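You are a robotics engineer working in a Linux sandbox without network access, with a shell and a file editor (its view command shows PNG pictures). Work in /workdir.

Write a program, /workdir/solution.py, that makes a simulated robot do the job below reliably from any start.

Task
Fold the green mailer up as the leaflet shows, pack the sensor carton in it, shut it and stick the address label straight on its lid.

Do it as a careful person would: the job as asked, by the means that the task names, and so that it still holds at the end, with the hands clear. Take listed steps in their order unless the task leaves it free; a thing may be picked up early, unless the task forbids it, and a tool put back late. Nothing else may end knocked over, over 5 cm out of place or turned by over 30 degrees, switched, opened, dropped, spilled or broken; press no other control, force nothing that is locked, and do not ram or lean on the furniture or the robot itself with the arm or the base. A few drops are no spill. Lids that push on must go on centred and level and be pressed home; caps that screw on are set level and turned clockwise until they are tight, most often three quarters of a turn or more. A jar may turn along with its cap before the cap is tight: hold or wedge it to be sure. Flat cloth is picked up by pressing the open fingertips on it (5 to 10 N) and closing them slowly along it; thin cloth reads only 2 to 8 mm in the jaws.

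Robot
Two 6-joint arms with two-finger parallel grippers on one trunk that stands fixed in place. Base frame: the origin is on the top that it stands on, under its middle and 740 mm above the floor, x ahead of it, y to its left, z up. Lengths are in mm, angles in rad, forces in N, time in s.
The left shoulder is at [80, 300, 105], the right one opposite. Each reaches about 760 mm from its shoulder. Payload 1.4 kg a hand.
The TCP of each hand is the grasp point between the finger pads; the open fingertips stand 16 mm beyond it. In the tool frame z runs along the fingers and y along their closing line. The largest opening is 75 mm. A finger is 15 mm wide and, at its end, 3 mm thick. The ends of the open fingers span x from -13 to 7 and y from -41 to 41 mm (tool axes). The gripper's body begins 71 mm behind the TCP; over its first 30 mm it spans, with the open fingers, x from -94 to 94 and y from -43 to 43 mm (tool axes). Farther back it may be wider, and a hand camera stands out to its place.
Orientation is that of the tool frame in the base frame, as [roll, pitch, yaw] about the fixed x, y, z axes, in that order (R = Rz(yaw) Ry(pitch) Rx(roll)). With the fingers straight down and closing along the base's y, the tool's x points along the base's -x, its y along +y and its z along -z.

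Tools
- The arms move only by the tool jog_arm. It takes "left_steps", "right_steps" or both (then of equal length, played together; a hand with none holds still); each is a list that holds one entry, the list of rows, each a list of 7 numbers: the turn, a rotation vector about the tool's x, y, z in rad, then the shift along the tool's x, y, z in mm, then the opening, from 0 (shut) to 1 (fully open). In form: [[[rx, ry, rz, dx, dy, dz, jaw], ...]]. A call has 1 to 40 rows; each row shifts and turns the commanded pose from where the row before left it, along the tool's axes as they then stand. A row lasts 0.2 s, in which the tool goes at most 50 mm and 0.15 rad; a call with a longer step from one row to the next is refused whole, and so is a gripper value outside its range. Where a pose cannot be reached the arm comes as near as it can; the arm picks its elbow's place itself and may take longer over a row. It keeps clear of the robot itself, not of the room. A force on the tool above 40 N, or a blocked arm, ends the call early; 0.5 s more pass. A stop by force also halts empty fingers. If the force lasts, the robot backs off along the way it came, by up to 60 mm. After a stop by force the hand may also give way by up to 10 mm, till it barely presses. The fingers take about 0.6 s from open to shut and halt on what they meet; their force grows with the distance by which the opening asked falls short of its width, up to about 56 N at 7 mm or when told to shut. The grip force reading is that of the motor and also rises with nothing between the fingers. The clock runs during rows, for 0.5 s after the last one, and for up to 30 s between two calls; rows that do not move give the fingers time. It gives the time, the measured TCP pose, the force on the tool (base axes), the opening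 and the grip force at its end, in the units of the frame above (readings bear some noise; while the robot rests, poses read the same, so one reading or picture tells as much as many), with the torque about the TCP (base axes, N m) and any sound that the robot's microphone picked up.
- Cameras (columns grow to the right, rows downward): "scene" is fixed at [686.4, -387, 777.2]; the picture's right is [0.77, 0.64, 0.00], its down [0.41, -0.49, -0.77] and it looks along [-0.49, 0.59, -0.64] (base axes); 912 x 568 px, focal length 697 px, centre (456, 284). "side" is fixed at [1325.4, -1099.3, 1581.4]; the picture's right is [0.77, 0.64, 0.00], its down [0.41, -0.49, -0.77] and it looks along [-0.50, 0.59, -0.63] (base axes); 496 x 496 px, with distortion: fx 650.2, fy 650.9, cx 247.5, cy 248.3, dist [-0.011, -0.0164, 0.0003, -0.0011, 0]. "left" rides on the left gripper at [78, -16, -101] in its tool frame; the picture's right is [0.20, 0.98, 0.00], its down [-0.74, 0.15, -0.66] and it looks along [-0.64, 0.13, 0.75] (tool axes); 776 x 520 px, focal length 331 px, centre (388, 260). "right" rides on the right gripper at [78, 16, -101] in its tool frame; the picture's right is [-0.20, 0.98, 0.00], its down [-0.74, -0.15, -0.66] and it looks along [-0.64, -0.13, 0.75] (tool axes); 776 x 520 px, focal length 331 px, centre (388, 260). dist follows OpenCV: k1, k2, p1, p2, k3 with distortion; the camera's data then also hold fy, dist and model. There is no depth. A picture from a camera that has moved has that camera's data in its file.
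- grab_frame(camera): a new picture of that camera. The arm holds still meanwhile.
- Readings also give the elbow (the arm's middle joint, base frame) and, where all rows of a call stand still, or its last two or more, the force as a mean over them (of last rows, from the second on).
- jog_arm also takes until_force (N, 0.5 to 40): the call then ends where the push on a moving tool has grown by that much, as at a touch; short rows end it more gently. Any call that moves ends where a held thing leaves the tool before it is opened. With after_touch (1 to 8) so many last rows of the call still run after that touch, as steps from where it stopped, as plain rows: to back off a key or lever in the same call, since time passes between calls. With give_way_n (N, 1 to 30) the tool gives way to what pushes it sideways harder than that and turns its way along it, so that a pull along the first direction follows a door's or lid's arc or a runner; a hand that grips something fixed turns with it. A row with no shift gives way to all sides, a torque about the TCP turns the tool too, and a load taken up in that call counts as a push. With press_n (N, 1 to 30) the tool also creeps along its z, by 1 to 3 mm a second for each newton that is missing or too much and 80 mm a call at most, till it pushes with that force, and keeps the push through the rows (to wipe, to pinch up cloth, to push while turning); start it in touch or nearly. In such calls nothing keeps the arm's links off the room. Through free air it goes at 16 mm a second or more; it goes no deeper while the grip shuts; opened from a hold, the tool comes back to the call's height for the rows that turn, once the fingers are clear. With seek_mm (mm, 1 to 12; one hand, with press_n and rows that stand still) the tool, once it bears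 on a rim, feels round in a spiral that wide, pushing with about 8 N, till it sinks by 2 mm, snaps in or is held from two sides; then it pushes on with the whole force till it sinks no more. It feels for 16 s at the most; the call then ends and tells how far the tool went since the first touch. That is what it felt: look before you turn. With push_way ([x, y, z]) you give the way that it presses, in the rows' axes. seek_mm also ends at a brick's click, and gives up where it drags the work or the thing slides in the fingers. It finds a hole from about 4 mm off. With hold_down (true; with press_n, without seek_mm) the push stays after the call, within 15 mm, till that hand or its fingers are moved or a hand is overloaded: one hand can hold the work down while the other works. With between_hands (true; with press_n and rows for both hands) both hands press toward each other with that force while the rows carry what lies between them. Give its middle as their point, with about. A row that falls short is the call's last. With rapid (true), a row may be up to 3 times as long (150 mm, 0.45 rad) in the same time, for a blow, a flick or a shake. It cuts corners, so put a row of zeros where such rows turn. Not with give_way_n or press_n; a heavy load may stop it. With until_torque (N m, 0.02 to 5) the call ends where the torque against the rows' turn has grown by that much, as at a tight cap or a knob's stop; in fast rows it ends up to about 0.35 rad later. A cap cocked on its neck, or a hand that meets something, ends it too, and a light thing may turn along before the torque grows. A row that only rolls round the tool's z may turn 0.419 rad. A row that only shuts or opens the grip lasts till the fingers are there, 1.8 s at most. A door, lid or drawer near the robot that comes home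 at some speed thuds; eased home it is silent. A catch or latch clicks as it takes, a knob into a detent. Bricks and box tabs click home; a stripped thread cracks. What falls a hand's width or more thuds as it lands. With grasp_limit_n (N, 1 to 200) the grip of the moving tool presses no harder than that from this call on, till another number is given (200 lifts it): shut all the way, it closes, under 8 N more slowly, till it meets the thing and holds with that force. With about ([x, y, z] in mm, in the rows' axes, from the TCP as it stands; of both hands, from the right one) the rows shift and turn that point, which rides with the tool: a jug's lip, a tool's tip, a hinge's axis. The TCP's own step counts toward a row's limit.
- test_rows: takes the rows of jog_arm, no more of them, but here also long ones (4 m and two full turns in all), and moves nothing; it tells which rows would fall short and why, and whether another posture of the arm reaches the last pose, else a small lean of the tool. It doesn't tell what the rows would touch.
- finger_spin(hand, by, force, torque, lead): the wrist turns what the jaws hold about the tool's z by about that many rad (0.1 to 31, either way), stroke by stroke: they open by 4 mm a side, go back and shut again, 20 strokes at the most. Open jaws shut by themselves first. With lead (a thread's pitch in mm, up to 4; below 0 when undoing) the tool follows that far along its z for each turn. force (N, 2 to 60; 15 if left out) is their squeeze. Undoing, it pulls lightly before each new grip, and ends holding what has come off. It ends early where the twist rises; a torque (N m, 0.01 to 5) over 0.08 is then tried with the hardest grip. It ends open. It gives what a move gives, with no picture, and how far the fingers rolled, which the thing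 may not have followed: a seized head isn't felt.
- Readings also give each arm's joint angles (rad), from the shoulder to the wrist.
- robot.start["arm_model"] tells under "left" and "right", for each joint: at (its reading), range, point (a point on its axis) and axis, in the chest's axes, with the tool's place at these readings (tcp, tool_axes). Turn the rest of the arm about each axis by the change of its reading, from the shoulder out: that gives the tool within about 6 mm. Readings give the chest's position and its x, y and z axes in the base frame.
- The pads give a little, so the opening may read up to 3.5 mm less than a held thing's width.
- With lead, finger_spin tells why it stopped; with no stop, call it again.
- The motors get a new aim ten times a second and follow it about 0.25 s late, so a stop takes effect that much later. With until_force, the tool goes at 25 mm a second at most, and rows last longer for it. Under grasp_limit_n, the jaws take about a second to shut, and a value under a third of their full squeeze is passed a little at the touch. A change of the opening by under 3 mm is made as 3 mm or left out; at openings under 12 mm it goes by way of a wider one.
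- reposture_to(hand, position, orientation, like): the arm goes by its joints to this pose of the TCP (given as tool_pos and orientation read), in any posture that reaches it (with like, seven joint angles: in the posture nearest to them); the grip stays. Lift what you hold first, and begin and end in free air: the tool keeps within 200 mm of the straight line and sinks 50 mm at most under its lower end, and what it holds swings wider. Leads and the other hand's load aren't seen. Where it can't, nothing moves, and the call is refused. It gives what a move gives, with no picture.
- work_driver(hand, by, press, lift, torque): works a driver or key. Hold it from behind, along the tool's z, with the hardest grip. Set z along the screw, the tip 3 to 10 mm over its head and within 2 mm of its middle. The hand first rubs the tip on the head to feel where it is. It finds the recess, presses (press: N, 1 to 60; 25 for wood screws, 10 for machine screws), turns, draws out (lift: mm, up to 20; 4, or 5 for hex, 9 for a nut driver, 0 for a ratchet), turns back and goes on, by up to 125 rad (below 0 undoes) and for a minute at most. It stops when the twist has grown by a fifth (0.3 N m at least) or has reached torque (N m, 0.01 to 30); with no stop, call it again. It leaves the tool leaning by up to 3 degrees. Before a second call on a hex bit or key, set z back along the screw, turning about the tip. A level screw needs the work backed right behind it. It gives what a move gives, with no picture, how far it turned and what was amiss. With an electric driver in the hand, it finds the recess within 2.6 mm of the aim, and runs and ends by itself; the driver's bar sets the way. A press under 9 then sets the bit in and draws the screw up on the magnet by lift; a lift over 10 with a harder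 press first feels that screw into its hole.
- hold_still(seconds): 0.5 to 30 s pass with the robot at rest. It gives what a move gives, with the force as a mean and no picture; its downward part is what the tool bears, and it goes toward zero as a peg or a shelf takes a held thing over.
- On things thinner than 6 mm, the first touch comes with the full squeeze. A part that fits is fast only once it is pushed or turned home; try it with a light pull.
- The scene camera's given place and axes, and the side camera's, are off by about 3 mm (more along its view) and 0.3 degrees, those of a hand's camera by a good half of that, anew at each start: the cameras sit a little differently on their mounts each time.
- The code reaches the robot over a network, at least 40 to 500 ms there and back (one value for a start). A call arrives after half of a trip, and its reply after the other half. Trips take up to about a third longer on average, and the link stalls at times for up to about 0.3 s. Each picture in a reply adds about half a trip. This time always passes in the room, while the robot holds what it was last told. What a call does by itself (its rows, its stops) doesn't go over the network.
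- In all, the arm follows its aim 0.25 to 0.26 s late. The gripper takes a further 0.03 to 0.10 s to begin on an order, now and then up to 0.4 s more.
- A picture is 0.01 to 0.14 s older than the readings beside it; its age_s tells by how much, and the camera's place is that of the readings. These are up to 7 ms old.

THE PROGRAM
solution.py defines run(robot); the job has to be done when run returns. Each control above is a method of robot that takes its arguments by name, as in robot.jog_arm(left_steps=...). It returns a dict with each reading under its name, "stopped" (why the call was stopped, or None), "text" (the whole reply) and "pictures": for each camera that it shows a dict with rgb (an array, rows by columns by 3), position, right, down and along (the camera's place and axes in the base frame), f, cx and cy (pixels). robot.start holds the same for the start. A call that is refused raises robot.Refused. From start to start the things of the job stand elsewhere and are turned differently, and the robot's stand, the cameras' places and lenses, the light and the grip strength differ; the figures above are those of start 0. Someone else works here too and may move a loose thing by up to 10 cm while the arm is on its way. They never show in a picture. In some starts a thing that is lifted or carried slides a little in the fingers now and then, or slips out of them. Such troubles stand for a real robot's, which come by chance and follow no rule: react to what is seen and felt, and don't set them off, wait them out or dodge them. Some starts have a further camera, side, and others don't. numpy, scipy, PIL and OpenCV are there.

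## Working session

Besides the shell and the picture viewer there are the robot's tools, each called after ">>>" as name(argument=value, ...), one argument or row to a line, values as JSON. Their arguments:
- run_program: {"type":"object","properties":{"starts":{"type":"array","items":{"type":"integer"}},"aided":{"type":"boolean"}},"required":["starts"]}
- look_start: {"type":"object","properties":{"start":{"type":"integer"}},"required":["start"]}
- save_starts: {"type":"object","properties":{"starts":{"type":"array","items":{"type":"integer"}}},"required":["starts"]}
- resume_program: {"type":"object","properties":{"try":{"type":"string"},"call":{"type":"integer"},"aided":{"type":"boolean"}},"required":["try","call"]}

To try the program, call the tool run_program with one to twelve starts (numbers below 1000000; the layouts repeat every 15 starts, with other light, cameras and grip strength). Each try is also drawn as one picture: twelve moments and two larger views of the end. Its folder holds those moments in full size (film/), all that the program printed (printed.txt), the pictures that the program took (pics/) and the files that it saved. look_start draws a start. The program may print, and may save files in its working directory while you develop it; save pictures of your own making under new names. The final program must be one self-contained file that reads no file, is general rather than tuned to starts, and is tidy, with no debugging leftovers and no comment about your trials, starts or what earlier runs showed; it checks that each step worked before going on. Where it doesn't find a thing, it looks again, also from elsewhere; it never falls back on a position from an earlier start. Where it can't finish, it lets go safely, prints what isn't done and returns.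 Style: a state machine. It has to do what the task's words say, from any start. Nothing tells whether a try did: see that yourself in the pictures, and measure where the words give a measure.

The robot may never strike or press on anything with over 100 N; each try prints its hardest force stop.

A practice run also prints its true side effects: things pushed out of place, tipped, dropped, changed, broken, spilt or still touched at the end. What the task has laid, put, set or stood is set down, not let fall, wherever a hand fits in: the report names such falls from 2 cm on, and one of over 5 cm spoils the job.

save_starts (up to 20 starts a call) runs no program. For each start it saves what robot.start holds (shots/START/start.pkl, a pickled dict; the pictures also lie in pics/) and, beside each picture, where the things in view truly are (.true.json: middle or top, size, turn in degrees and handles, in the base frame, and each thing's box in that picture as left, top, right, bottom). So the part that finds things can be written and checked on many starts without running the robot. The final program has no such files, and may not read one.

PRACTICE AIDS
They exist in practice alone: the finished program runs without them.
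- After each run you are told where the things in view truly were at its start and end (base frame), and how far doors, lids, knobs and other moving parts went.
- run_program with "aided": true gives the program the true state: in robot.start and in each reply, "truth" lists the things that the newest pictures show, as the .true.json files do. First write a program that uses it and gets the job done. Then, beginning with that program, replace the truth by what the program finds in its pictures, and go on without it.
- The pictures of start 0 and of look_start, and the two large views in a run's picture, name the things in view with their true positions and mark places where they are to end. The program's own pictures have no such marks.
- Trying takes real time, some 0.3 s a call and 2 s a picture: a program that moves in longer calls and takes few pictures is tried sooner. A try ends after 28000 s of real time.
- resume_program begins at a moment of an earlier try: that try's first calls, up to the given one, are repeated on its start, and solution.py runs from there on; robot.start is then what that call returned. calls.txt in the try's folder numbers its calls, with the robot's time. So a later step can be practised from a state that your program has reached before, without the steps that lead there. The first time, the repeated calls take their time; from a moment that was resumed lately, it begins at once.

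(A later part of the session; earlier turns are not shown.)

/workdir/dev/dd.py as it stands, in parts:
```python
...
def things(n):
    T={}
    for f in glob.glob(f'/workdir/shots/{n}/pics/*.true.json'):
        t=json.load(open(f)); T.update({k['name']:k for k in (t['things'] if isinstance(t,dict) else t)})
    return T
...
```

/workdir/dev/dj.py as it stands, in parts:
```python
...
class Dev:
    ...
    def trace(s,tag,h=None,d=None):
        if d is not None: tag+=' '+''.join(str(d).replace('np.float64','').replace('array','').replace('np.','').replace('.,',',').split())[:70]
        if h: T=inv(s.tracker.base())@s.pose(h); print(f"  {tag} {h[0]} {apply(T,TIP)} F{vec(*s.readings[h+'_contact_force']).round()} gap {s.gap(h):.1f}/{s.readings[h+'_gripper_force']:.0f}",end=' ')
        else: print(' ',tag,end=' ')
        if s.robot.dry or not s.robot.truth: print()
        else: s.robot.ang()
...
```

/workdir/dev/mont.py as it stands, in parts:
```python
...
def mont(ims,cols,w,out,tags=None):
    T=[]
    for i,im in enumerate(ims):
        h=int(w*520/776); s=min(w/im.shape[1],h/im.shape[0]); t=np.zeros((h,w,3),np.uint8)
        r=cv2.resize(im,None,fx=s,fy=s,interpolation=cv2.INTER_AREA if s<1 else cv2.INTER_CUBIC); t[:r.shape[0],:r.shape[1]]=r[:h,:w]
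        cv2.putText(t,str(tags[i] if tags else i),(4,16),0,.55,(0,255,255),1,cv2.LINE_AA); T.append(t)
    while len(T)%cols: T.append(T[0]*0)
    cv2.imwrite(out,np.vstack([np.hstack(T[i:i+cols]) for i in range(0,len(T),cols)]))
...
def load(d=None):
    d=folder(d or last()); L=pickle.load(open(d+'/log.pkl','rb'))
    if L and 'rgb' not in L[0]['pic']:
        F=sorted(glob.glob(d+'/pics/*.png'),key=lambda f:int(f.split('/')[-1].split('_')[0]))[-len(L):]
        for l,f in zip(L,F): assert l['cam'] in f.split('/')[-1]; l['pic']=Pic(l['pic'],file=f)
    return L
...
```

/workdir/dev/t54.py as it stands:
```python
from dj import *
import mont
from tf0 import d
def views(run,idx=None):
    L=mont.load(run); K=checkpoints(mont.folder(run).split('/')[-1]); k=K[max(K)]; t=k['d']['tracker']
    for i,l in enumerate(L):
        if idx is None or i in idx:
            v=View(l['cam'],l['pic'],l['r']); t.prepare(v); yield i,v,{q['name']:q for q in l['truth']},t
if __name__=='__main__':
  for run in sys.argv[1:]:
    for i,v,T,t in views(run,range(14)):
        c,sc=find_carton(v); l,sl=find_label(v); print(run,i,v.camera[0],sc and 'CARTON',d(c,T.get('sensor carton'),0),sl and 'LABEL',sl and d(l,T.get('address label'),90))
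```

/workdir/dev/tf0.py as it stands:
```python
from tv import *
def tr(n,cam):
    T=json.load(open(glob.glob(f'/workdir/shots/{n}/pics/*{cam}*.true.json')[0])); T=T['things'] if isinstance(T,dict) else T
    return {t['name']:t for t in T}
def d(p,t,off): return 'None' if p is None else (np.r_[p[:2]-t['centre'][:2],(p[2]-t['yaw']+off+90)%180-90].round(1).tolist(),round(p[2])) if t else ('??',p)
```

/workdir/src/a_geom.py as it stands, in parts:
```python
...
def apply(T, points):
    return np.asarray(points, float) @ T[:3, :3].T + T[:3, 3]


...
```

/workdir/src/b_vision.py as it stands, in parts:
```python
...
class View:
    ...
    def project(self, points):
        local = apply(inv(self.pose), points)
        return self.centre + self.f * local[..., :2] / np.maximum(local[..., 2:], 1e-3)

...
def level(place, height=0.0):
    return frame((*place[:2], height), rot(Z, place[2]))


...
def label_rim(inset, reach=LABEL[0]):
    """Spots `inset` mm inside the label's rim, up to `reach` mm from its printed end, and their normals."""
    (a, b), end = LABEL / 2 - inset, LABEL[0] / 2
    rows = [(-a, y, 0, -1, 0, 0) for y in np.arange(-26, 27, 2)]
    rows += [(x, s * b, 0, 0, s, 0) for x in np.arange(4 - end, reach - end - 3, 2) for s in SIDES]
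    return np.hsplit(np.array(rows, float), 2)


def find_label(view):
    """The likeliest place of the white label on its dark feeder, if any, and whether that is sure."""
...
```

>>> run_program(
  starts=[0,1,2,6],
  aided=true,
)

```text
start 0: the program ran to its end; ended at 1056 s after 440 calls; force stops 0; side effects: none; picture: runs/057_start0/film.png
truly, at the start (base frame, mm): green mailer middle [261.0, 243.0, 2.0], turned 127.0 degrees; sensor carton middle [125.0, -120.0, 16.0], turned 89.0 degrees; green mailer inside top [258.0, 241.0, 3.0], turned 127.0 degrees; address label middle [138.0, 550.0, 75.0], turned 89.0 degrees; green mailer front wall middle [330.0, 294.0, 2.0], turned to 0.0 degrees (shut 90.0, open 0.0); green mailer left front ear middle [395.0, 206.0, 2.0], turned to -0.0 degrees (shut 90.0, open 0.0); green mailer right front ear middle [263.0, 382.0, 2.0], turned to -0.0 degrees (shut 90.0, open 0.0); green mailer left outer wall middle [332.0, 149.0, 2.0], turned to -0.0 degrees (shut 90.0, open 0.0); green mailer left wall top middle [351.0, 123.0, 2.0], turned to 0.0 degrees (shut 90.0, open 0.0); green mailer left inner wall middle [370.0, 98.0, 2.0], turned to 0.0 degrees (shut 90.0, open 0.0); green mailer right outer wall middle [191.0, 338.0, 2.0], turned to -0.0 degrees (shut 90.0, open 0.0); green mailer back wall middle [193.0, 192.0, 2.0], turned to -0.0 degrees (shut 90.0, open 0.0); green mailer left back ear middle [260.0, 105.0, 2.0], turned to 0.0 degrees (shut 90.0, open 0.0); green mailer right wall top middle [172.0, 363.0, 2.0], turned to 0.0 degrees (shut 90.0, open 0.0); green mailer right inner wall middle [153.0, 389.0, 2.0], turned to 0.0 degrees (shut 90.0, open 0.0); green mailer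 right back ear middle [128.0, 281.0, 2.0], turned to 0.0 degrees (shut 90.0, open 0.0)
truly, at the end (base frame, mm): green mailer middle [338.0, 1.0, 2.0], turned -90.0 degrees; sensor carton middle [125.0, -120.0, 16.0], turned 89.0 degrees; green mailer inside top [342.0, 1.0, 3.0], turned -90.0 degrees; address label middle [138.0, 550.0, 75.0], turned 89.0 degrees; label feeder middle [102.0, 551.0, 38.0], turned 89.0 degrees
truly, parts that move: green mailer front wall turns from 90 (shut) to 0 (open) degrees: 0 at the start, 0 to 139 on the way, 89.1 at the end; green mailer left front ear turns from 90 (shut) to 0 (open) degrees: -0 at the start, -6.2 to 170.9 on the way, 89.5 at the end; green mailer right front ear turns from 90 (shut) to 0 (open) degrees: -0 at the start, -6.2 to 159.4 on the way, 89.5 at the end; green mailer left outer wall turns from 90 (shut) to 0 (open) degrees: -0 at the start, -0 to 90.3 on the way, 89.6 at the end; green mailer left wall top turns from 90 (shut) to 0 (open) degrees: 0 at the start, 0 to 80.7 on the way, 79.1 at the end; green mailer left inner wall turns from 90 (shut) to 0 (open) degrees: 0 at the start, 0 to 111 on the way, 100.1 at the end; green mailer right outer wall turns from 90 (shut) to 0 (open) degrees: -0 at the start, -0 to 89.9 on the way, 89.6 at the end; green mailer back wall turns from 90 (shut) to 0 (open) degrees: -0 at the start, -3.6 to 138.8 on the way, 89.4 at the end
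Trying again to pack the carton: the carton is not where it was.
 Trying again to pack the carton: the carton is not where it was.
 Trying again to pack the carton: the carton is not where it was.
 Not done: could not pack the carton, nor do what comes after that.

start 1: the program ran to its end; ended at 908 s after 315 calls; force stops 0; side effects: none; picture: runs/057_start1/film.png
truly, at the start (base frame, mm): green mailer middle [199.0, 242.0, 2.0], turned 103.0 degrees; sensor carton middle [136.0, -116.0, 16.0], turned 91.0 degrees; green mailer inside top [195.0, 241.0, 3.0], turned 103.0 degrees; address label middle [124.0, 554.0, 75.0], turned 91.0 degrees; green mailer front wall middle [282.0, 262.0, 2.0], turned to 0.0 degrees (shut 90.0, open 0.0); green mailer right front ear middle [256.0, 368.0, 2.0], turned to -0.0 degrees (shut 90.0, open 0.0); green mailer left front ear middle [307.0, 154.0, 2.0], turned to -0.0 degrees (shut 90.0, open 0.0); green mailer right outer wall middle [172.0, 356.0, 2.0], turned to -0.0 degrees (shut 90.0, open 0.0); green mailer left outer wall middle [226.0, 127.0, 2.0], turned to -0.0 degrees (shut 90.0, open 0.0); green mailer right wall top middle [164.0, 388.0, 2.0], turned to 0.0 degrees (shut 90.0, open 0.0); green mailer left wall top middle [234.0, 96.0, 2.0], turned to 0.0 degrees (shut 90.0, open 0.0); green mailer right inner wall middle [157.0, 418.0, 2.0], turned to 0.0 degrees (shut 90.0, open 0.0); green mailer left inner wall middle [241.0, 65.0, 2.0], turned to 0.0 degrees (shut 90.0, open 0.0); green mailer back wall middle [116.0, 222.0, 2.0], turned to -0.0 degrees (shut 90.0, open 0.0); green mailer right back ear middle [92.0, 329.0, 2.0], turned to 0.0 degrees (shut 90.0, open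 0.0); green mailer left back ear middle [143.0, 115.0, 2.0], turned to 0.0 degrees (shut 90.0, open 0.0)
truly, at the end (base frame, mm): green mailer middle [333.0, 81.0, 2.0], turned -90.0 degrees; sensor carton middle [136.0, -116.0, 16.0], turned 91.0 degrees; green mailer inside top [337.0, 81.0, 3.0], turned -90.0 degrees; address label middle [124.0, 554.0, 75.0], turned 91.0 degrees; label feeder middle [88.0, 554.0, 38.0], turned 91.0 degrees; green mailer left inner wall middle [332.0, 263.0, 3.0], turned to -0.0 degrees (shut 90.0, open 0.0); green mailer left wall top middle [332.0, 231.0, 2.0], turned to 0.1 degrees (shut 90.0, open 0.0); green mailer left front ear middle [272.0, 190.0, 29.0], turned to -0.8 degrees (shut 90.0, open 0.0); green mailer left outer wall middle [332.0, 198.0, 2.0], turned to 0.8 degrees (shut 90.0, open 0.0); green mailer left back ear middle [410.0, 191.0, 19.0], turned to 0.8 degrees (shut 90.0, open 0.0)
truly, parts that move: green mailer front wall turns from 90 (shut) to 0 (open) degrees: 0 at the start, 0 to 138.8 on the way, 82.1 at the end; green mailer right front ear turns from 90 (shut) to 0 (open) degrees: -0 at the start, -5.8 to -0 on the way, -0.8 at the end; green mailer left front ear turns from 90 (shut) to 0 (open) degrees: -0 at the start, -5.8 to -0 on the way, -0.8 at the end; green mailer right outer wall turns from 90 (shut) to 0 (open) degrees: -0 at the start, -0 to 1.6 on the way, 0.2 at the end; green mailer left outer wall turns from 90 (shut) to 0 (open) degrees: -0 at the start, -0.1 to 0.9 on the way, 0.8 at the end; green mailer right wall top turns from 90 (shut) to 0 (open) degrees: 0 at the start, -0.2 to 0.1 on the way, -0.1 at the end; green mailer left wall top turns from 90 (shut) to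 0 (open) degrees: 0 at the start, -0.1 to 0.1 on the way, 0.1 at the end; green mailer right inner wall turns from 90 (shut) to 0 (open) degrees: 0 at the start, -0.1 to 0 on the way, -0.1 at the end
Trying again to fold the back wall: the right arm can't reach a pose.
 Trying again to fold the back wall: the right arm can't reach a pose.
 Trying again to fold the back wall: the right arm can't reach a pose.
 Not done: could not fold the back wall, nor do what comes after that.

start 2: the program ran to its end; ended at 1022 s after 515 calls; force stops 0; side effects: none; picture: runs/057_start2/film.png
truly, at the start (base frame, mm): green mailer middle [215.0, 319.0, 2.0], turned 69.0 degrees; sensor carton middle [91.0, -84.0, 16.0], turned 90.0 degrees; green mailer inside top [212.0, 320.0, 3.0], turned 69.0 degrees; address label middle [87.0, 586.0, 75.0], turned 90.0 degrees; green mailer front wall middle [295.0, 288.0, 2.0], turned to 0.0 degrees (shut 90.0, open 0.0); green mailer right front ear middle [333.0, 391.0, 2.0], turned to -0.0 degrees (shut 90.0, open 0.0); green mailer left front ear middle [255.0, 186.0, 2.0], turned to -0.0 degrees (shut 90.0, open 0.0); green mailer right outer wall middle [257.0, 428.0, 2.0], turned to -0.0 degrees (shut 90.0, open 0.0); green mailer right wall top middle [269.0, 459.0, 2.0], turned to 0.0 degrees (shut 90.0, open 0.0); green mailer right inner wall middle [280.0, 488.0, 2.0], turned to 0.0 degrees (shut 90.0, open 0.0); green mailer left outer wall middle [174.0, 209.0, 2.0], turned to -0.0 degrees (shut 90.0, open 0.0); green mailer left wall top middle [162.0, 178.0, 2.0], turned to 0.0 degrees (shut 90.0, open 0.0); green mailer back wall middle [135.0, 349.0, 2.0], turned to -0.0 degrees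 (shut 90.0, open 0.0); green mailer right back ear middle [176.0, 451.0, 2.0], turned to 0.0 degrees (shut 90.0, open 0.0); green mailer left inner wall middle [151.0, 149.0, 2.0], turned to 0.0 degrees (shut 90.0, open 0.0); green mailer left back ear middle [98.0, 246.0, 2.0], turned to 0.0 degrees (shut 90.0, open 0.0)
truly, at the end (base frame, mm): green mailer middle [281.0, -123.0, 2.0], turned -90.0 degrees; sensor carton middle [91.0, -84.0, 16.0], turned 90.0 degrees; green mailer inside top [285.0, -123.0, 3.0], turned -90.0 degrees; address label middle [87.0, 586.0, 75.0], turned 90.0 degrees; label feeder middle [51.0, 586.0, 38.0], turned 90.0 degrees; green mailer right inner wall middle [280.0, -305.0, 2.0], turned to -0.0 degrees (shut 90.0, open 0.0); green mailer right wall top middle [280.0, -273.0, 2.0], turned to -0.0 degrees (shut 90.0, open 0.0); green mailer right outer wall middle [280.0, -241.0, 2.0], turned to 0.4 degrees (shut 90.0, open 0.0); green mailer right front ear middle [245.0, -209.0, 32.0], turned to 87.4 degrees (shut 90.0, open 0.0); green mailer right lid wing middle [364.0, -222.0, 112.0], turned to -0.6 degrees (shut 90.0, open 0.0); green mailer right back ear middle [318.0, -211.0, 34.0], turned to 84.5 degrees (shut 90.0, open 0.0); green mailer front wall middle [221.0, -123.0, 30.0], turned to 83.3 degrees (shut 90.0, open 0.0)
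truly, parts that move: green mailer front wall turns from 90 (shut) to 0 (open) degrees: 0 at the start, 0 to 139.9 on the way, 83.3 at the end; green mailer right front ear turns from 90 (shut) to 0 (open) degrees: -0 at the start, -7.3 to 162.5 on the way, 87.4 at the end; green mailer left front ear turns from 90 (shut) to 0 (open) degrees: -0 at the start, -7.3 to 172 on the way, 89.8 at the end; green mailer right outer wall turns from 90 (shut) to 0 (open) degrees: -0 at the start, -0 to 1.9 on the way, 0.4 at the end; green mailer right wall top turns from 90 (shut) to 0 (open) degrees: 0 at the start, 0 to 0.1 on the way, -0 at the end; green mailer right inner wall turns from 90 (shut) to 0 (open) degrees: 0 at the start, 0 to 0 on the way, -0 at the end; green mailer left outer wall turns from 90 (shut) to 0 (open) degrees: -0 at the start, -0.5 to 52 on the way, 26.1 at the end; green mailer left wall top turns from 90 (shut) to 0 (open) degrees: 0 at the start, -0.1 to 0.2 on the way, 0 at the end
Not done: could not roll the side walls over and click them home, nor do what comes after that.

start 6: the program ran to its end; ended at 366 s after 162 calls; force stops 0; side effects: none; picture: runs/057_start6/film.png
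truly, at the start (base frame, mm): green mailer middle [209.0, 215.0, 2.0], turned 98.0 degrees; sensor carton middle [138.0, -123.0, 16.0], turned 91.0 degrees; green mailer inside top [205.0, 214.0, 3.0], turned 98.0 degrees; address label middle [119.0, 547.0, 75.0], turned 91.0 degrees; green mailer front wall middle [294.0, 227.0, 2.0], turned to 0.0 degrees (shut 90.0, open 0.0); green mailer right front ear middle [277.0, 335.0, 2.0], turned to -0.0 degrees (shut 90.0, open 0.0); green mailer left front ear middle [308.0, 118.0, 2.0], turned to -0.0 degrees (shut 90.0, open 0.0); green mailer right outer wall middle [193.0, 331.0, 2.0], turned to -0.0 degrees (shut 90.0, open 0.0); green mailer right wall top middle [188.0, 363.0, 2.0], turned to 0.0 degrees (shut 90.0, open 0.0); green mailer right inner wall middle [183.0, 395.0, 2.0], turned to 0.0 degrees (shut 90.0, open 0.0); green mailer left outer wall middle [226.0, 98.0, 2.0], turned to -0.0 degrees (shut 90.0, open 0.0); green mailer left wall top middle [230.0, 66.0, 2.0], turned to 0.0 degrees (shut 90.0, open 0.0); green mailer right back ear middle [110.0, 311.0, 2.0], turned to 0.0 degrees (shut 90.0, open 0.0); green mailer back wall middle [124.0, 203.0, 2.0], turned to -0.0 degrees (shut 90.0, open 0.0); green mailer left inner wall middle [235.0, 35.0, 2.0], turned to 0.0 degrees (shut 90.0, open 0.0); green mailer left back ear middle [141.0, 94.0, 2.0], turned to 0.0 degrees (shut 90.0, open 0.0)
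truly, at the end (base frame, mm): green mailer middle [209.0, 215.0, 2.0], turned 98.0 degrees; sensor carton middle [138.0, -123.0, 16.0], turned 91.0 degrees; green mailer inside top [205.0, 214.0, 3.0], turned 98.0 degrees; address label middle [119.0, 547.0, 75.0], turned 91.0 degrees; label feeder middle [83.0, 546.0, 38.0], turned 91.0 degrees; green mailer right inner wall middle [183.0, 395.0, 2.0], turned to 0.0 degrees (shut 90.0, open 0.0); green mailer right wall top middle [188.0, 363.0, 2.0], turned to 0.0 degrees (shut 90.0, open 0.0); green mailer right outer wall middle [193.0, 331.0, 2.0], turned to -0.0 degrees (shut 90.0, open 0.0); green mailer right back ear middle [110.0, 311.0, 2.0], turned to 0.0 degrees (shut 90.0, open 0.0); green mailer right front ear middle [277.0, 335.0, 2.0], turned to -0.0 degrees (shut 90.0, open 0.0); green mailer right lid wing middle [27.0, 288.0, 2.0], turned to 0.0 degrees (shut 90.0, open 0.0); green mailer back wall middle [124.0, 203.0, 2.0], turned to -0.0 degrees (shut 90.0, open 0.0); green mailer front wall middle [294.0, 227.0, 2.0], turned to 0.0 degrees (shut 90.0, open 0.0); green mailer lid middle [41.0, 191.0, 2.0], turned to -0.0 degrees (shut 90.0, open 0.0); green mailer tuck flap middle [-38.0, 179.0, 2.0], turned to -0.0 degrees (shut 90.0, open 0.0)
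truly, parts that move: green mailer front wall turns from 90 (shut) to 0 (open) degrees: 0 at the start, 0 to 0 on the way, 0 at the end; green mailer right front ear turns from 90 (shut) to 0 (open) degrees: -0 at the start, -0 to -0 on the way, -0 at the end; green mailer left front ear turns from 90 (shut) to 0 (open) degrees: -0 at the start, -0 to -0 on the way, -0 at the end; green mailer right outer wall turns from 90 (shut) to 0 (open) degrees: -0 at the start, -0 to -0 on the way, -0 at the end; green mailer right wall top turns from 90 (shut) to 0 (open) degrees: 0 at the start, 0 to 0 on the way, 0 at the end; green mailer right inner wall turns from 90 (shut) to 0 (open) degrees: 0 at the start, 0 to 0 on the way, 0 at the end; green mailer left outer wall turns from 90 (shut) to 0 (open) degrees: -0 at the start, -0 to -0 on the way, -0 at the end; green mailer left wall top turns from 90 (shut) to 0 (open) degrees: 0 at the start, 0 to 0 on the way, 0 at the end
Trying again to find the table's edge, the mailer, the carton and the label: did not find the label.
 Trying again to find the table's edge, the mailer, the carton and the label: did not find the label.
 Trying again to find the table's edge, the mailer, the carton and the label: did not find the label.
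 Not done: could not find the table's edge, the mailer, the carton and the label, nor do what comes after that.
```

```bash
cd /workdir; cat > dev/tr.sh <<'E'
#!/bin/bash
# tr.sh 056_1 [from call] [lines] [drop pattern]
f=/workdir/runs/${1/_/_start}/trace.txt
awk -v c=${2:-0} '/^== /{if($4>=c)on=1} on' $f | sed -e 's/np.float64//g' -e 's/\([0-9]\)\.[0-9]\{4,\}/\1/g' -e 's/  */ /g' -e 's/\[ /[/g' -e 's/\([0-9]\)\.\([] ]\)/\1\2/g' -e 's/ t [0-9]* cpu [0-9]*//' -e 's/\([0-9]\)\.[0-9]/\1/g' -e 's/-0\([] ]\)/0\1/g' -e 's/ 0 c[0-9]*$//' | grep -Pv "^ look \d+ \w* ?\d+/\d+ \ds err \[[-0-9 ]*\]( \[\S*\])*$|${4:-^ around|^ take|^ gripped}" | cut -c1-170 | head -${3:-60}
E
dev/tr.sh 057_0 100 110
```

```text
== stand_front call 109
== stand_back call 109
 holds l [59 -48 38] F[-1 -1 16] gap 2/56 FR=89 | [335 83 -180]
 hold the base down ((27,-55),150,80,-135) l [31 -55 51] F[0 0 0] gap 0/43 FR=82 | [336 83 -180]
 pins l [30 -53 1] F[0 1 24] gap 0/44 FR=82 | [336 83 -180]
== stand_back call 128
 raise the back wall (((-180,103),0,1),25,15) r [-182 137 16] F[2 1 0] gap 29/0 FR=82 | [336 83 -180]
 wedged r [-179 104 -5 ] F[0 -1 1] gap 7/5 FR=82 BA=-4 w+=11 | [336 83 -180]
 up r [-79 106 121] F[1 -1 0] gap 2/55 FR=82 BA=69 w+=16 LI=8 | [334 82 178]
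== stand_back call 144
 raise the back wall (((-180,103),0,1),15,15) r [-154 138 83] F[0 0 0] gap 21/0 FR=82 BA=33 w+=9 | [335 82 179]
 up r [-76 102 120] F[2 0 -2] gap 1/56 FR=82 BA=74 w+=15 LI=4 | [335 82 179]
== stand_back call 159
 fold the back wall (((-180,103),15,1),(9),-12) r [-148 138 86] F[0 -1 0] gap 19/0 FR=82 BA=37 w+=9 | [335 82 179]
 plumb r [-73 102 124] F[6 0 2] gap 2/56 FR=82 BA=79 w+=9 | [334 82 178]
 alone r [-75 103 118] F[4 -2 14] gap 2/56 FR=82 BA=74 w+=10 LI=5 | [334 82 178]
 TEXT 175 stopped in row 12 (right hand): the arm was blocked; the commanded pose is now the measured one []
 over r [0 110 93] F[0 0 1] gap 2/55 FR=82 BA=132 w+=-9 LI=6 | [388 69 173] 7 c175
 returned r [-52 101 125] F[0 0 2] gap 2/56 FR=82 BA=87 LI=-3 | [319 85 -180] 1 c180
== stand_back call 183
== fold_ears call 183
 holds l [58 -40 38] F[0 1 18] gap 2/56 FR=89 BA=76 w+=2 | [338 53 -180]
== fold_ears call 196
 fold an ear (148,(([-10,15,40,58,62,72]),([51,44,49,50,48,42]),([-48,-73,-108,-1 r [-96 139 35] F[-2 0 0] gap 0/43 FR=89 BA=76 w+=2 | [338 52 -180]
 swept r [-41 48 30] F[-1 -2 0] gap 0/43 FR=89 BA=67 be+=152 w+=2 | [337 52 -180]
 trimmed r [-33 52 18] F[0 1 0] gap 0/43 FR=89 BA=67 be+=147 w+=2 | [338 52 -180]
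== fold_ears call 208
 fold an ear (148,([[-20,-20,-20,-20,-20,-20],[50,50,50,50,50,50],[180,180,180,18 r [89 130 45] F[2 0 1] gap 0/43 FR=89 BA=67 be+=85 w+=2 | [338 52 -180]
 swept r [40 51 18] F[3 0 0] gap 0/43 FR=89 fe+=159 BA=67 be+=85 w+=2 | [338 52 -180]
 trimmed r [29 53 14] F[-2 -1 0] gap 0/43 FR=89 fe+=146 BA=67 be+=85 w+=2 | [338 52 -180]
== fold_ears call 220
 holds r [57 44 38] F[-1 1 18] gap 2/56 FR=87 fe+=83 BA=67 be+=85 | [341 -50 -179]
== fold_ears call 235
 fold an ear (148,(([-10,15,40,58,62,72]),([51,44,49,50,48,42]),([-48,-73,-108,-1 l [-90 -135 36 ] F[-1 0 0] gap 0/0 FR=87 fe+=83 BA=67 be+=85 | [341 -50 -179]
 swept l [-40 -48 37] F[-1 1 0] gap 0/0 FR=87 fe+=83 BA=67 be-=146 be+=85 | [341 -50 -179]
 trimmed l [-40 -51 27] F[0 0 0] gap 0/0 FR=87 fe+=83 BA=67 be-=147 be+=85 | [341 -50 -179]
== fold_ears call 247
 fold an ear (148,([[-5,-5,-5,-5,-5,-5],[50,50,50,50,50,50],[180,180,180,180,180, l [82 -142 45] F[0 1 0] gap 0/0 FR=87 fe+=83 BA=67 be-=86 be+=85 | [341 -50 -179]
 swept l [47 -50 20] F[0 1 0] gap 0/0 FR=87 fe-=171 fe+=83 BA=67 be-=86 be+=85 | [341 -50 -180]
 trimmed l [29 -52 16] F[0 1 0] gap 0/0 FR=87 fe-=147 fe+=83 BA=67 be-=86 be+=85 | [341 -50 -180]
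== fold_ears call 259
== lock_sides call 259
 look 83 l 264/300 2s err [1 -3 0] i-+3
 tip the mailer (((88,-55),0,1),) l [70 -54 74] F[0 0 0] gap 19/0 FR=83 fe-=89 fe+=83 BA=67 be-=86 be+=85 | [341 -51 -180]
 tipped l [58 -92 45] F[1 -1 6] gap 2/57 FR=88 fe-=88 fe+=83 o-=53 BA=67 be-=85 be+=85 | [338 -17 179] 53 c271
 down l [57 -56 33] F[-1 1 0] gap 2/56 FR=88 fe-=88 fe+=83 o-=27 BA=67 be-=85 be+=85 | [339 -51 179]
 look 85 l 226/250 2s err [1 -4 0] i-+3
== lock_sides call 276
 look 87 r 355/415 2s err [0 -3 0] i-+3
 holds r [57 43 37] F[-1 -1 18] gap 2/56 FR=89 fe-=88 fe+=83 o-=27 BA=68 be-=85 be+=85 | [341 -50 179]
 look 89 116/131 1s err [1 -3 0] i-+3
== lock_sides call 288
 look 90 l 217/240 2s err [1 -3 0] i-+3
 fold the back wall (((-180,-103),-15,-1),(12),0) l [-96 -139 121 ] F[2 0 0] gap 23/0 FR=89 fe-=88 fe+=83 o-=27 BA=68 be-=85 be+=85 | [341 -50 179]
 plumb l [-69 -100 124] F[4 0 0] gap 2/56 FR=90 fe-=88 fe+=83 o-=27 BA=85 be-=85 be+=85 LI=-8 w-=11 | [341 -50 179] 1 c298
 returned l [-62 -103 124] F[3 -1 0] gap 2/56 FR=89 fe-=88 fe+=83 o-=27 BA=89 be-=85 be+=85 LI=-4 | [341 -50 -180] 1 c301
 look 92 l 311/351 1s err [1 -2 0] fe-+3 i-+3 be-+3 LI+5
== lock_sides call 304
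 look 94 l 354/411 1s err [1 -2 0] i-+3 LI+5
 roll up a side ((22,20,20,-1),35) l [25 -226 31] F[0 0 0] gap 13/0 FR=89 fe-=88 fe+=83 o-=27 BA=80 be-=85 be+=85 LI=-4 | [341 -50 -180]
 rolled l [20 -78 27] F[-1 -1 1] gap 26/1 FR=89 fe-=89 fe+=83 o-=88 t-=71 i-=86 BA=81 be-=89 be+=85 LI=-4 | [341 -50 -180]
 shut l [20 -85 26 ] F[-2 0 2] gap 8/56 FR=89 fe+=83 BA=82 be+=85 LI=-4 | [341 -50 179]
 down l [21 -85 25 ] F[-1 0 12] gap 9/19 FR=89 fe+=83 BA=82 be+=85 LI=-4 | [341 -50 179]
 down l [21 -85 24] F[-4 2 18] gap 9/19 FR=89 fe+=83 BA=82 be+=85 LI=-4 | [341 -50 179]
 down l [23 -85 19] F[-2 1 23] gap 9/19 FR=89 fe+=83 BA=82 be+=85 LI=-4 | [341 -50 179]
 TEXT 318 None ['heard: click, click']
 down l [24 -86 6] F[0 1 25] gap 9/17 FR=89 fe+=83 BA=86 be+=85 LI=-4 | [341 -50 179]
 look 96 l 361/413 2s err [2 -3 0] be+-3 LI+6
== lock_sides call 322
 tip the mailer (((88,55),0,-1),) r [63 55 74] F[0 0 0] gap 18/0 FR=89 fe+=83 BA=88 be+=85 | [341 -49 179]
 tipped r [54 93 48 ] F[0 -3 8] gap 2/55 FR=89 fe+=86 o+=52 BA=88 be+=85 | [344 -84 -179] 52 c334
 down r [54 53 35] F[-1 0 1] gap 2/56 FR=89 fe+=83 o+=27 BA=88 be+=85 | [345 -49 -180] 2 c336
== lock_sides call 339
 holds l [59 -42 39] F[0 -3 16] gap 2/56 FR=89 fe+=83 o+=26 BA=88 be+=84 | [338 54 179] 1 c351
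== lock_sides call 352
 roll up a side ((27,10,13,1),25) r [23 228 29 ] F[1 -2 0] gap 14/0 FR=89 fe+=83 o+=26 BA=88 be+=84 | [337 54 179] 1 c357
 rolled r [24 79 26] F[0 1 2] gap 25/1 FR=89 fe+=89 o+=89 BA=88 t+=98 i+=58 be+=89 | [338 55 179] 1 c360
 shut r [25 87 26] F[-2 -1 5] gap 8/56 | [338 54 179]
 down r [26 86 25] F[1 1 9] gap 9/19 | [338 54 179]
 down r [26 86 24] F[-2 0 17] gap 9/19 | [338 54 179]
 TEXT 365 None ['heard: click, click']
 down r [26 88 21] F[-1 -2 25] gap 9/16 | [338 54 179]
== lock_sides call 369
== pack_carton call 369 carton [209 177 16 ] yaw -90 tilt 0 z [0, 32]
Trying again to pack the carton: found no free way for the right arm.
== pack_carton call 383 carton [207 178 16 ] yaw -90 tilt 0 z [0, 32]
 found the carton scene pics 113 113 [124 -121 87 ] true ([125, -120, 16], 89)
 holds l [59 -39 39] F[0 2 20] gap 2/56 | [338 1 -180] 1 c395
== pack_carton call 396 carton [213 121 16] yaw -91 tilt 0 z [0, 32]
 found the carton scene pics 118 118 [126 -120 88 ] true ([125, -120, 16], 89)
 pack the carton (-15,1,-90,8,-4) l [218 119 80] F[0 -1 0] gap 74/0 | [338 1 -180]
Trying again to pack the carton: the carton is not where it was.
== pack_carton call 411 carton [213 121 16] yaw -91 tilt 0 z [0, 32]
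 found the carton right pics 124 125 [127 -120 89 ] true ([125, -120, 16], 89)
 pack the carton (-15,1,-90,8,-8) l [215 121 80 ] F[0 0 1] gap 74/0 | [338 1 -180]
Trying again to pack the carton: the carton is not where it was.
== pack_carton call 425 carton [213 121 16] yaw -91 tilt 0 z [0, 32]
 found the carton right pics 131 132 [126 -122 88] true ([125, -120, 16], 89)
 look 132 l 351/372 1s err [1 -1 0] be--3
 pack the carton (-15,1,-90,8,-8) l [215 120 79] F[1 -2 1] gap 75/0 | [338 1 -180]
Trying again to pack the carton: the carton is not where it was.
 look 134 l 561/599 1s err [1 -2 0] be--3
 look 136 r 374/408 1s err [1 -1 0] be--3
== pack_carton call 439 carton [213 121 16] yaw -91 tilt 0 z [0, 32]
Not done: could not pack the carton, nor do what comes after that.
```

```bash
cd /workdir; dev/tr.sh 057_1 110 24; echo; dev/tr.sh 057_2 100 22; echo ...; dev/tr.sh 057_2 250 24
```

```text
== stand_front call 110
== stand_back call 110
 holds l [57 -49 37] F[-1 1 16] gap 2/55 FR=90 | [332 81 -180]
 hold the base down ((15,-30),150,80,-135) l [20 -29 52] F[0 0 1] gap 0/46 FR=82 | [333 81 -180]
 pins l [18 -28 2] F[-2 -1 24] gap 0/45 FR=82 | [333 81 -180]
== stand_back call 129
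 raise the back wall (((-180,103),0,1),15,15) r [-183 140 12] F[-2 1 1] gap 25/0 FR=82 | [333 81 -180]
 up r [-77 102 118] F[4 1 -2] gap 2/59 FR=82 BA=73 w+=17 LI=5 | [332 81 -180]
== stand_back call 144
 fold the back wall (((-180,103),15,1),(5),-12) r [-154 140 80] F[-2 1 1] gap 19/0 FR=82 BA=36 w+=6 | [332 81 -180]
 plumb r [-75 100 118] F[5 1 -1] gap 2/58 FR=82 BA=81 w+=5 LI=-4 | [332 81 -180]
 alone r [-73 101 114] F[5 -1 12] gap 2/58 FR=82 BA=81 w+=5 LI=-3 | [331 81 179]
 over r [7 132 46] F[1 2 6] gap 2/58 FR=82 o+=2 BA=39 w+=-19 LI=137 | [295 65 162] 39 c161
 returned r [-62 103 124] F[0 -1 -1] gap 1/58 FR=82 BA=39 w+=-9 LI=57 | [287 97 172] 15 c166
 look 55 r 404/462 4s err [-4 0 0] LI-3
== stand_back call 169
 holds l [57 -48 40] F[-1 1 16] gap 2/59 FR=90 BA=36 w+=-9 LI=67 | [333 81 -179]
 hold the base down ((15,-55),150,80,-135) l [17 -53 49] F[0 0 0] gap 0/0 FR=82 BA=36 w+=-9 LI=67 | [333 81 -179]
 pins l [18 -53 1] F[-1 0 25] gap 0/0 FR=82 BA=36 w+=-9 LI=67 | [333 81 -179]
== stand_back call 188
 fold the back wall (((-180,103),45,1),(-9),-12) r [-97 141 100] F[0 -1 0] gap 19/0 FR=82 BA=36 w+=-9 LI=67 | [333 81 -179]
Trying again to fold the back wall: the right arm can't reach a pose.
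== stand_back call 211
 hold the base down ((15,-55),150,80,-135) l [18 -58 48] F[-1 1 1] gap 0/0 FR=82 BA=36 w+=-9 LI=67 | [333 81 -179]

== stand_back call 105
 raise the back wall (((-180,103),0,1),15,0) r [-179 140 9] F[0 0 0] gap 25/0 FR=83 | [280 151 -180]
 wedged r [-181 105 1] F[-3 1 3] gap 2/54 FR=83 BA=-2 w+=14 | [280 151 -180]
 up r [-88 105 121] F[0 1 -1] gap 2/54 FR=83 BA=69 LI=8 w+=2 | [279 151 179]
== stand_back call 121
 raise the back wall (((-180,103),0,1),15,0) r [-152 140 77] F[-1 0 -1] gap 24/0 FR=83 BA=34 | [279 151 179]
 up r [-87 103 123] F[1 2 0] gap 2/54 FR=83 BA=72 LI=6 w+=2 | [280 151 179]
== stand_back call 136
 fold the back wall (((-180,103),30,1),(13),-12) r [-154 138 76] F[1 0 -1] gap 24/0 FR=83 BA=36 | [280 151 179]
 plumb r [-72 102 125] F[5 -2 -1] gap 2/53 FR=83 BA=80 LI=-2 w+=13 | [280 151 179]
 alone r [-70 105 120] F[5 -3 13] gap 2/54 FR=83 BA=78 w+=13 | [279 152 178]
 TEXT 153 stopped in row 12 (right hand): the arm was blocked; the commanded pose is now the measured one []
 over r [10 110 95] F[-1 1 1] gap 2/54 FR=83 BA=132 LI=5 w+=-8 | [314 143 175] 5 c153
 TEXT 155 stopped in row 17 (right hand): the arm was blocked; the commanded pose is now the measured one []
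 returned r [-57 102 123] F[-1 -2 1] gap 2/54 FR=82 BA=76 | [248 153 -180]
== stand_back call 161
== fold_ears call 161
 holds l [57 -39 40] F[-2 -1 19] gap 2/54 FR=90 BA=74 LI=-2 | [276 121 -180]
== fold_ears call 174
 fold an ear (148,(([-10,15,40,58,62,72]),([51,44,49,50,48,42]),([-48,-73,-108,-1 r [-99 137 34] F[-1 0 0] gap 0/9 FR=90 BA=74 LI=-2 | [276 121 -180]
 swept r [-42 48 28] F[-1 -2 0] gap 0/8 FR=90 BA=66 be+=152 LI=-2 | [277 121 -180]
 trimmed r [-34 52 18] F[1 -2 0] gap 0/7 FR=90 BA=66 be+=147 LI=-2 | [277 121 -180]
...
== lock_sides call 254
 holds r [59 48 39] F[1 0 14] gap 2/54 FR=88 fe+=88 fe-=90 o-=26 BA=67 be+=85 be-=86 LI=-2 | [280 -123 179]
== lock_sides call 266
 look 81 l 200/212 2s err [3 0 0] be--3
 fold the back wall (((-180,-103),-30,-1),(0),0) l [-99 -140 111 ] F[-2 0 0] gap 19/0 FR=88 fe+=88 fe-=90 o-=26 BA=67 be+=85 be-=86 LI=-2 | [280 -123 -180]
 plumb l [-73 -101 125] F[5 0 1] gap 2/45 FR=88 fe+=88 fe-=90 o-=26 BA=86 be+=85 be-=86 LI=-9 | [280 -123 -180]
 returned l [-61 -101 126] F[2 0 4] gap 2/44 FR=88 fe+=88 fe-=90 o-=26 BA=90 be+=85 be-=86 LI=-6 | [280 -123 -180]
 look 83 l 226/256 2s err [3 0 0] be--4 LI+4
== lock_sides call 282
 look 85 l 148/170 1s err [2 1 0] be--4 LI+3
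 fold the back wall (((-180,-103),-15,-1),(1),0) l [-80 -137 117] F[-1 0 1] gap 19/0 FR=88 fe+=88 fe-=90 o-=26 BA=77 be+=85 be-=86 LI=-6 | [280 -123 -180]
 plumb l [-72 -104 124] F[4 2 1] gap 2/54 FR=88 fe+=88 fe-=90 o-=26 BA=88 be+=85 be-=86 LI=-11 | [280 -123 -180]
 returned l [-62 -104 126] F[2 4 2] gap 2/54 FR=88 fe+=88 fe-=90 o-=26 BA=90 be+=85 be-=86 LI=-6 | [280 -123 -180]
 look 87 l 197/217 2s err [3 0 0] be--4 LI+4
== lock_sides call 298
 look 89 l 157/179 2s err [3 1 0] fe++3 be--4 LI+4
 fold the back wall (((-180,-103),-15,-1),(1),0) l [-77 -138 120] F[-2 -1 1] gap 19/0 FR=88 fe+=88 fe-=90 o-=26 BA=78 be+=85 be-=86 LI=-6 | [280 -123 -180]
 plumb l [-74 -101 123] F[5 0 1] gap 2/54 FR=88 fe+=88 fe-=90 o-=26 BA=86 be+=85 be-=86 LI=-10 | [280 -123 -180]
 returned l [-61 -102 125] F[0 0 1] gap 2/54 FR=88 fe+=88 fe-=90 o-=26 BA=91 be+=85 be-=86 LI=-6 | [280 -123 -180]
 look 91 l 197/217 2s err [3 0 0] fe++3 be--5 LI+4
== lock_sides call 313
 look 93 l 149/174 2s err [3 0 0] fe++4 be--5 LI+3
 fold the back wall (((-180,-103),-15,-1),(1),0) l [-78 -138 119] F[-2 1 1] gap 19/0 FR=88 fe+=88 fe-=90 o-=26 BA=78 be+=85 be-=86 LI=-6 | [280 -123 -180]
 plumb l [-73 -102 125 ] F[3 2 2] gap 2/54 FR=88 fe+=88 fe-=90 o-=26 BA=87 be+=85 be-=86 LI=-10 | [280 -123 -180]
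```

```bash
cd /workdir/dev; python3 - <<'E'
import mont,numpy as np
A=mont.load('057_0'); B=mont.load('057_6')
ims=[A[i]['pic']['rgb'] for i in (118,125)]+[B[i]['pic']['rgb'] for i in (0,2,3,4,5,6)]
mont.mont([np.ascontiguousarray(i[...,::-1]) for i in ims],4,380,'/workdir/v/m.png',[118,125,0,2,3,4,5,6])
E
python3 t56.py 057_6
```

```text
057_6 0s MISS 0.22 w1 m0.24 c0.61
057_6 2r FALSE [168. -98.] 99 0.12 w1 m0.47 c0.22
057_6 5l true [0. 4.] 1 0.25 w0 m0.93 c0.33
057_6 6l true [-1.  4.] 1 0.39 w0 m0.96 c0.67
057_6 7l true [0. 0.] 1 0.40 w0 m0.94 c0.67
057_6 8l true [-0.  4.] 2 0.40 w0 m0.96 c0.67
057_6 10r FALSE [  12. -624.] 3 0.14 w0 m0.51 c0.00
057_6 13l true [4. 3.] 2 0.40 w1 m0.93 c0.67
057_6 14s FALSE [ 134. -151.] -160 0.16 w1 m0.43 c0.01
057_6 15r true [14.  6.] -3 0.36 w1 m0.70 c0.00
057_6 16s FALSE [ 154. -130.] 79 0.11 w1 m0.50 c0.13
057_6 17s FALSE [ 156. -160.] -159 0.11 w1 m0.65 c0.00
```

View /workdir/v/m.png

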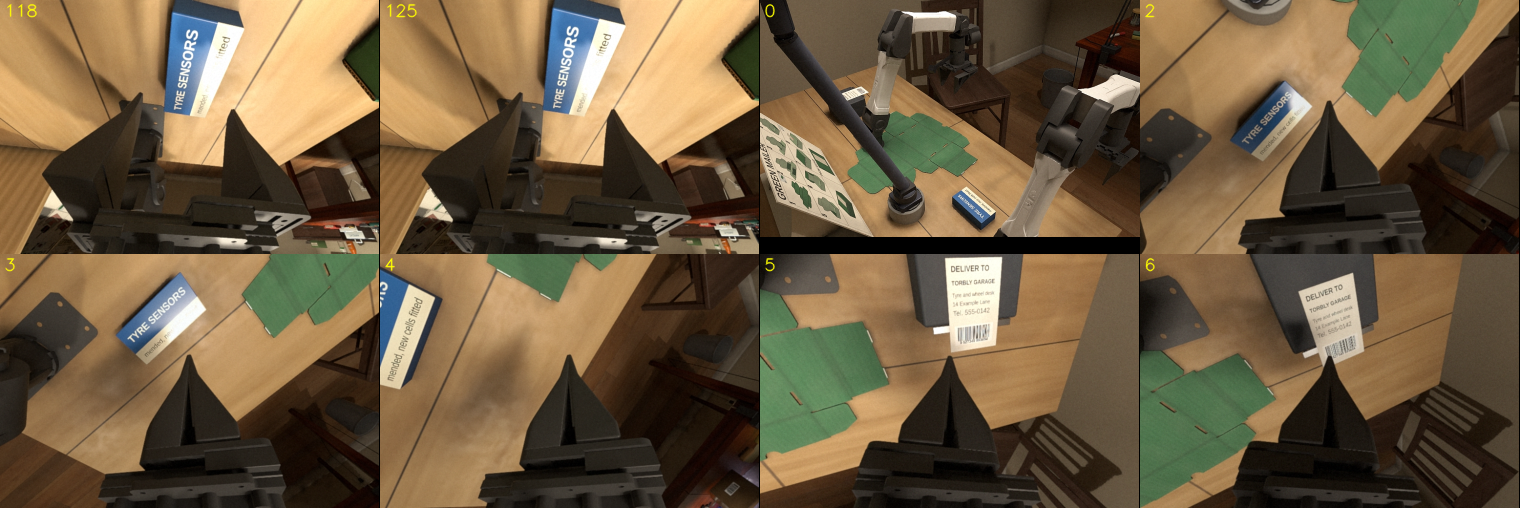

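```bash
cd /workdir/dev; cat > t58.py <<'E'
from t54 import *
ims=[]
for run,idx in eval(sys.argv[1]):
    for i,v,T,t in views(run,idx):
        p,s=find_label(v); im=np.ascontiguousarray(v.rgb[...,::-1]); im[v.hidden>0]//=2
        c=v.project(apply(level(p,75),LABEL_CORNERS))
        for q in v.project(apply(level(p,75),label_rim(0,94)[0])): cv2.circle(im,tuple(np.int32(q*8)),6,(0,0,255),-1,cv2.LINE_AA,3)
        w=int(np.ptp(c,axis=0).max()*1.5); ims.append(cv2.resize(cv2.getRectSubPix(im,(w,w),tuple(map(float,c.mean(0)))),(300,300))); print(i,p,s)
cv2.imwrite('/workdir/v/m.png',np.hstack(ims))
E
python3 t58.py "[('057_6',[5,6,7,13])]"
```

```text
5 [119.5 551.    1. ] False
6 [118.2 550.8   1.2] False
7 [119.5 547.2   1.2] False
13 [122.5 550.2   1.5] False
```

View /workdir/v/m.png

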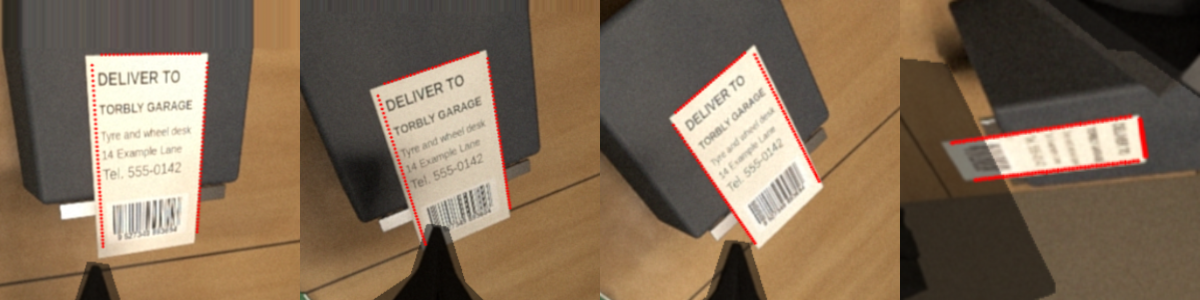

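```bash
cd /workdir/dev; python3 - <<'E'
from dd import *
for n in range(15):
    T=things(n); print(n,*[(k.split()[-1][:6],T[k]['size'],T[k].get('foot_top_z')) for k in ('address label','label feeder','sensor carton','green mailer') if k in T], T.get('address label',{}).get('yaw'),T.get('address label',{}).get('tilt'))
E
```

```text
0 ('label', [62.0, 94.0, 0.0], [74.0, 76.0]) ('carton', [115.0, 56.0, 32.0], [0.0, 32.0]) ('mailer', [176.0, 113.0, 3.0], [0.0, 3.0]) 89.0 0
1 ('label', [62.0, 94.0, 0.0], [74.0, 76.0]) ('carton', [115.0, 56.0, 32.0], [0.0, 32.0]) ('mailer', [176.0, 113.0, 3.0], [0.0, 3.0]) 91.0 0
2 ('label', [62.0, 94.0, 0.0], [74.0, 76.0]) ('carton', [115.0, 56.0, 32.0], [0.0, 32.0]) ('mailer', [176.0, 113.0, 3.0], [0.0, 3.0]) 90.0 0
3 ('label', [62.0, 94.0, 0.0], [74.0, 76.0]) ('carton', [115.0, 56.0, 32.0], [0.0, 32.0]) ('mailer', [176.0, 113.0, 3.0], [0.0, 3.0]) 91.0 0
4 ('label', [62.0, 94.0, 0.0], [74.0, 76.0]) ('carton', [115.0, 56.0, 32.0], [0.0, 32.0]) ('mailer', [176.0, 113.0, 3.0], [0.0, 3.0]) 90.0 0
5 ('label', [62.0, 94.0, 0.0], [74.0, 76.0]) ('carton', [115.0, 56.0, 32.0], [0.0, 32.0]) ('mailer', [176.0, 113.0, 3.0], [0.0, 3.0]) 90.0 0
6 ('label', [62.0, 94.0, 0.0], [74.0, 76.0]) ('carton', [115.0, 56.0, 32.0], [0.0, 32.0]) ('mailer', [176.0, 113.0, 3.0], [0.0, 3.0]) 91.0 0
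7 ('label', [62.0, 94.0, 0.0], [74.0, 76.0]) ('carton', [115.0, 56.0, 32.0], [0.0, 32.0]) ('mailer', [176.0, 113.0, 3.0], [0.0, 3.0]) 91.0 0
8 ('label', [62.0, 94.0, 0.0], [74.0, 76.0]) ('carton', [115.0, 56.0, 32.0], [0.0, 32.0]) ('mailer', [176.0, 113.0, 3.0], [0.0, 3.0]) 89.0 0
9 ('label', [62.0, 94.0, 0.0], [74.0, 76.0]) ('carton', [115.0, 56.0, 32.0], [0.0, 32.0]) ('mailer', [176.0, 113.0, 3.0], [0.0, 3.0]) 89.0 0
10 ('label', [62.0, 94.0, 0.0], [74.0, 76.0]) ('carton', [115.0, 56.0, 32.0], [0.0, 32.0]) ('mailer', [176.0, 113.0, 3.0], [0.0, 3.0]) 89.0 0
11 ('label', [62.0, 94.0, 0.0], [74.0, 76.0]) ('carton', [115.0, 56.0, 32.0], [0.0, 32.0]) ('mailer', [176.0, 113.0, 3.0], [0.0, 3.0]) 89.0 0
12 ('label', [62.0, 94.0, 0.0], [74.0, 76.0]) ('carton', [115.0, 56.0, 32.0], [0.0, 32.0]) ('mailer', [176.0, 113.0, 3.0], [0.0, 3.0]) 90.0 0
13 ('label', [62.0, 94.0, 0.0], [74.0, 76.0]) ('carton', [115.0, 56.0, 32.0], [0.0, 32.0]) ('mailer', [176.0, 113.0, 3.0], [0.0, 3.0]) 90.0 0
14 ('label', [62.0, 94.0, 0.0], [74.0, 76.0]) ('carton', [115.0, 56.0, 32.0], [0.0, 32.0]) ('mailer', [176.0, 113.0, 3.0], [0.0, 3.0]) 89.0 0
```

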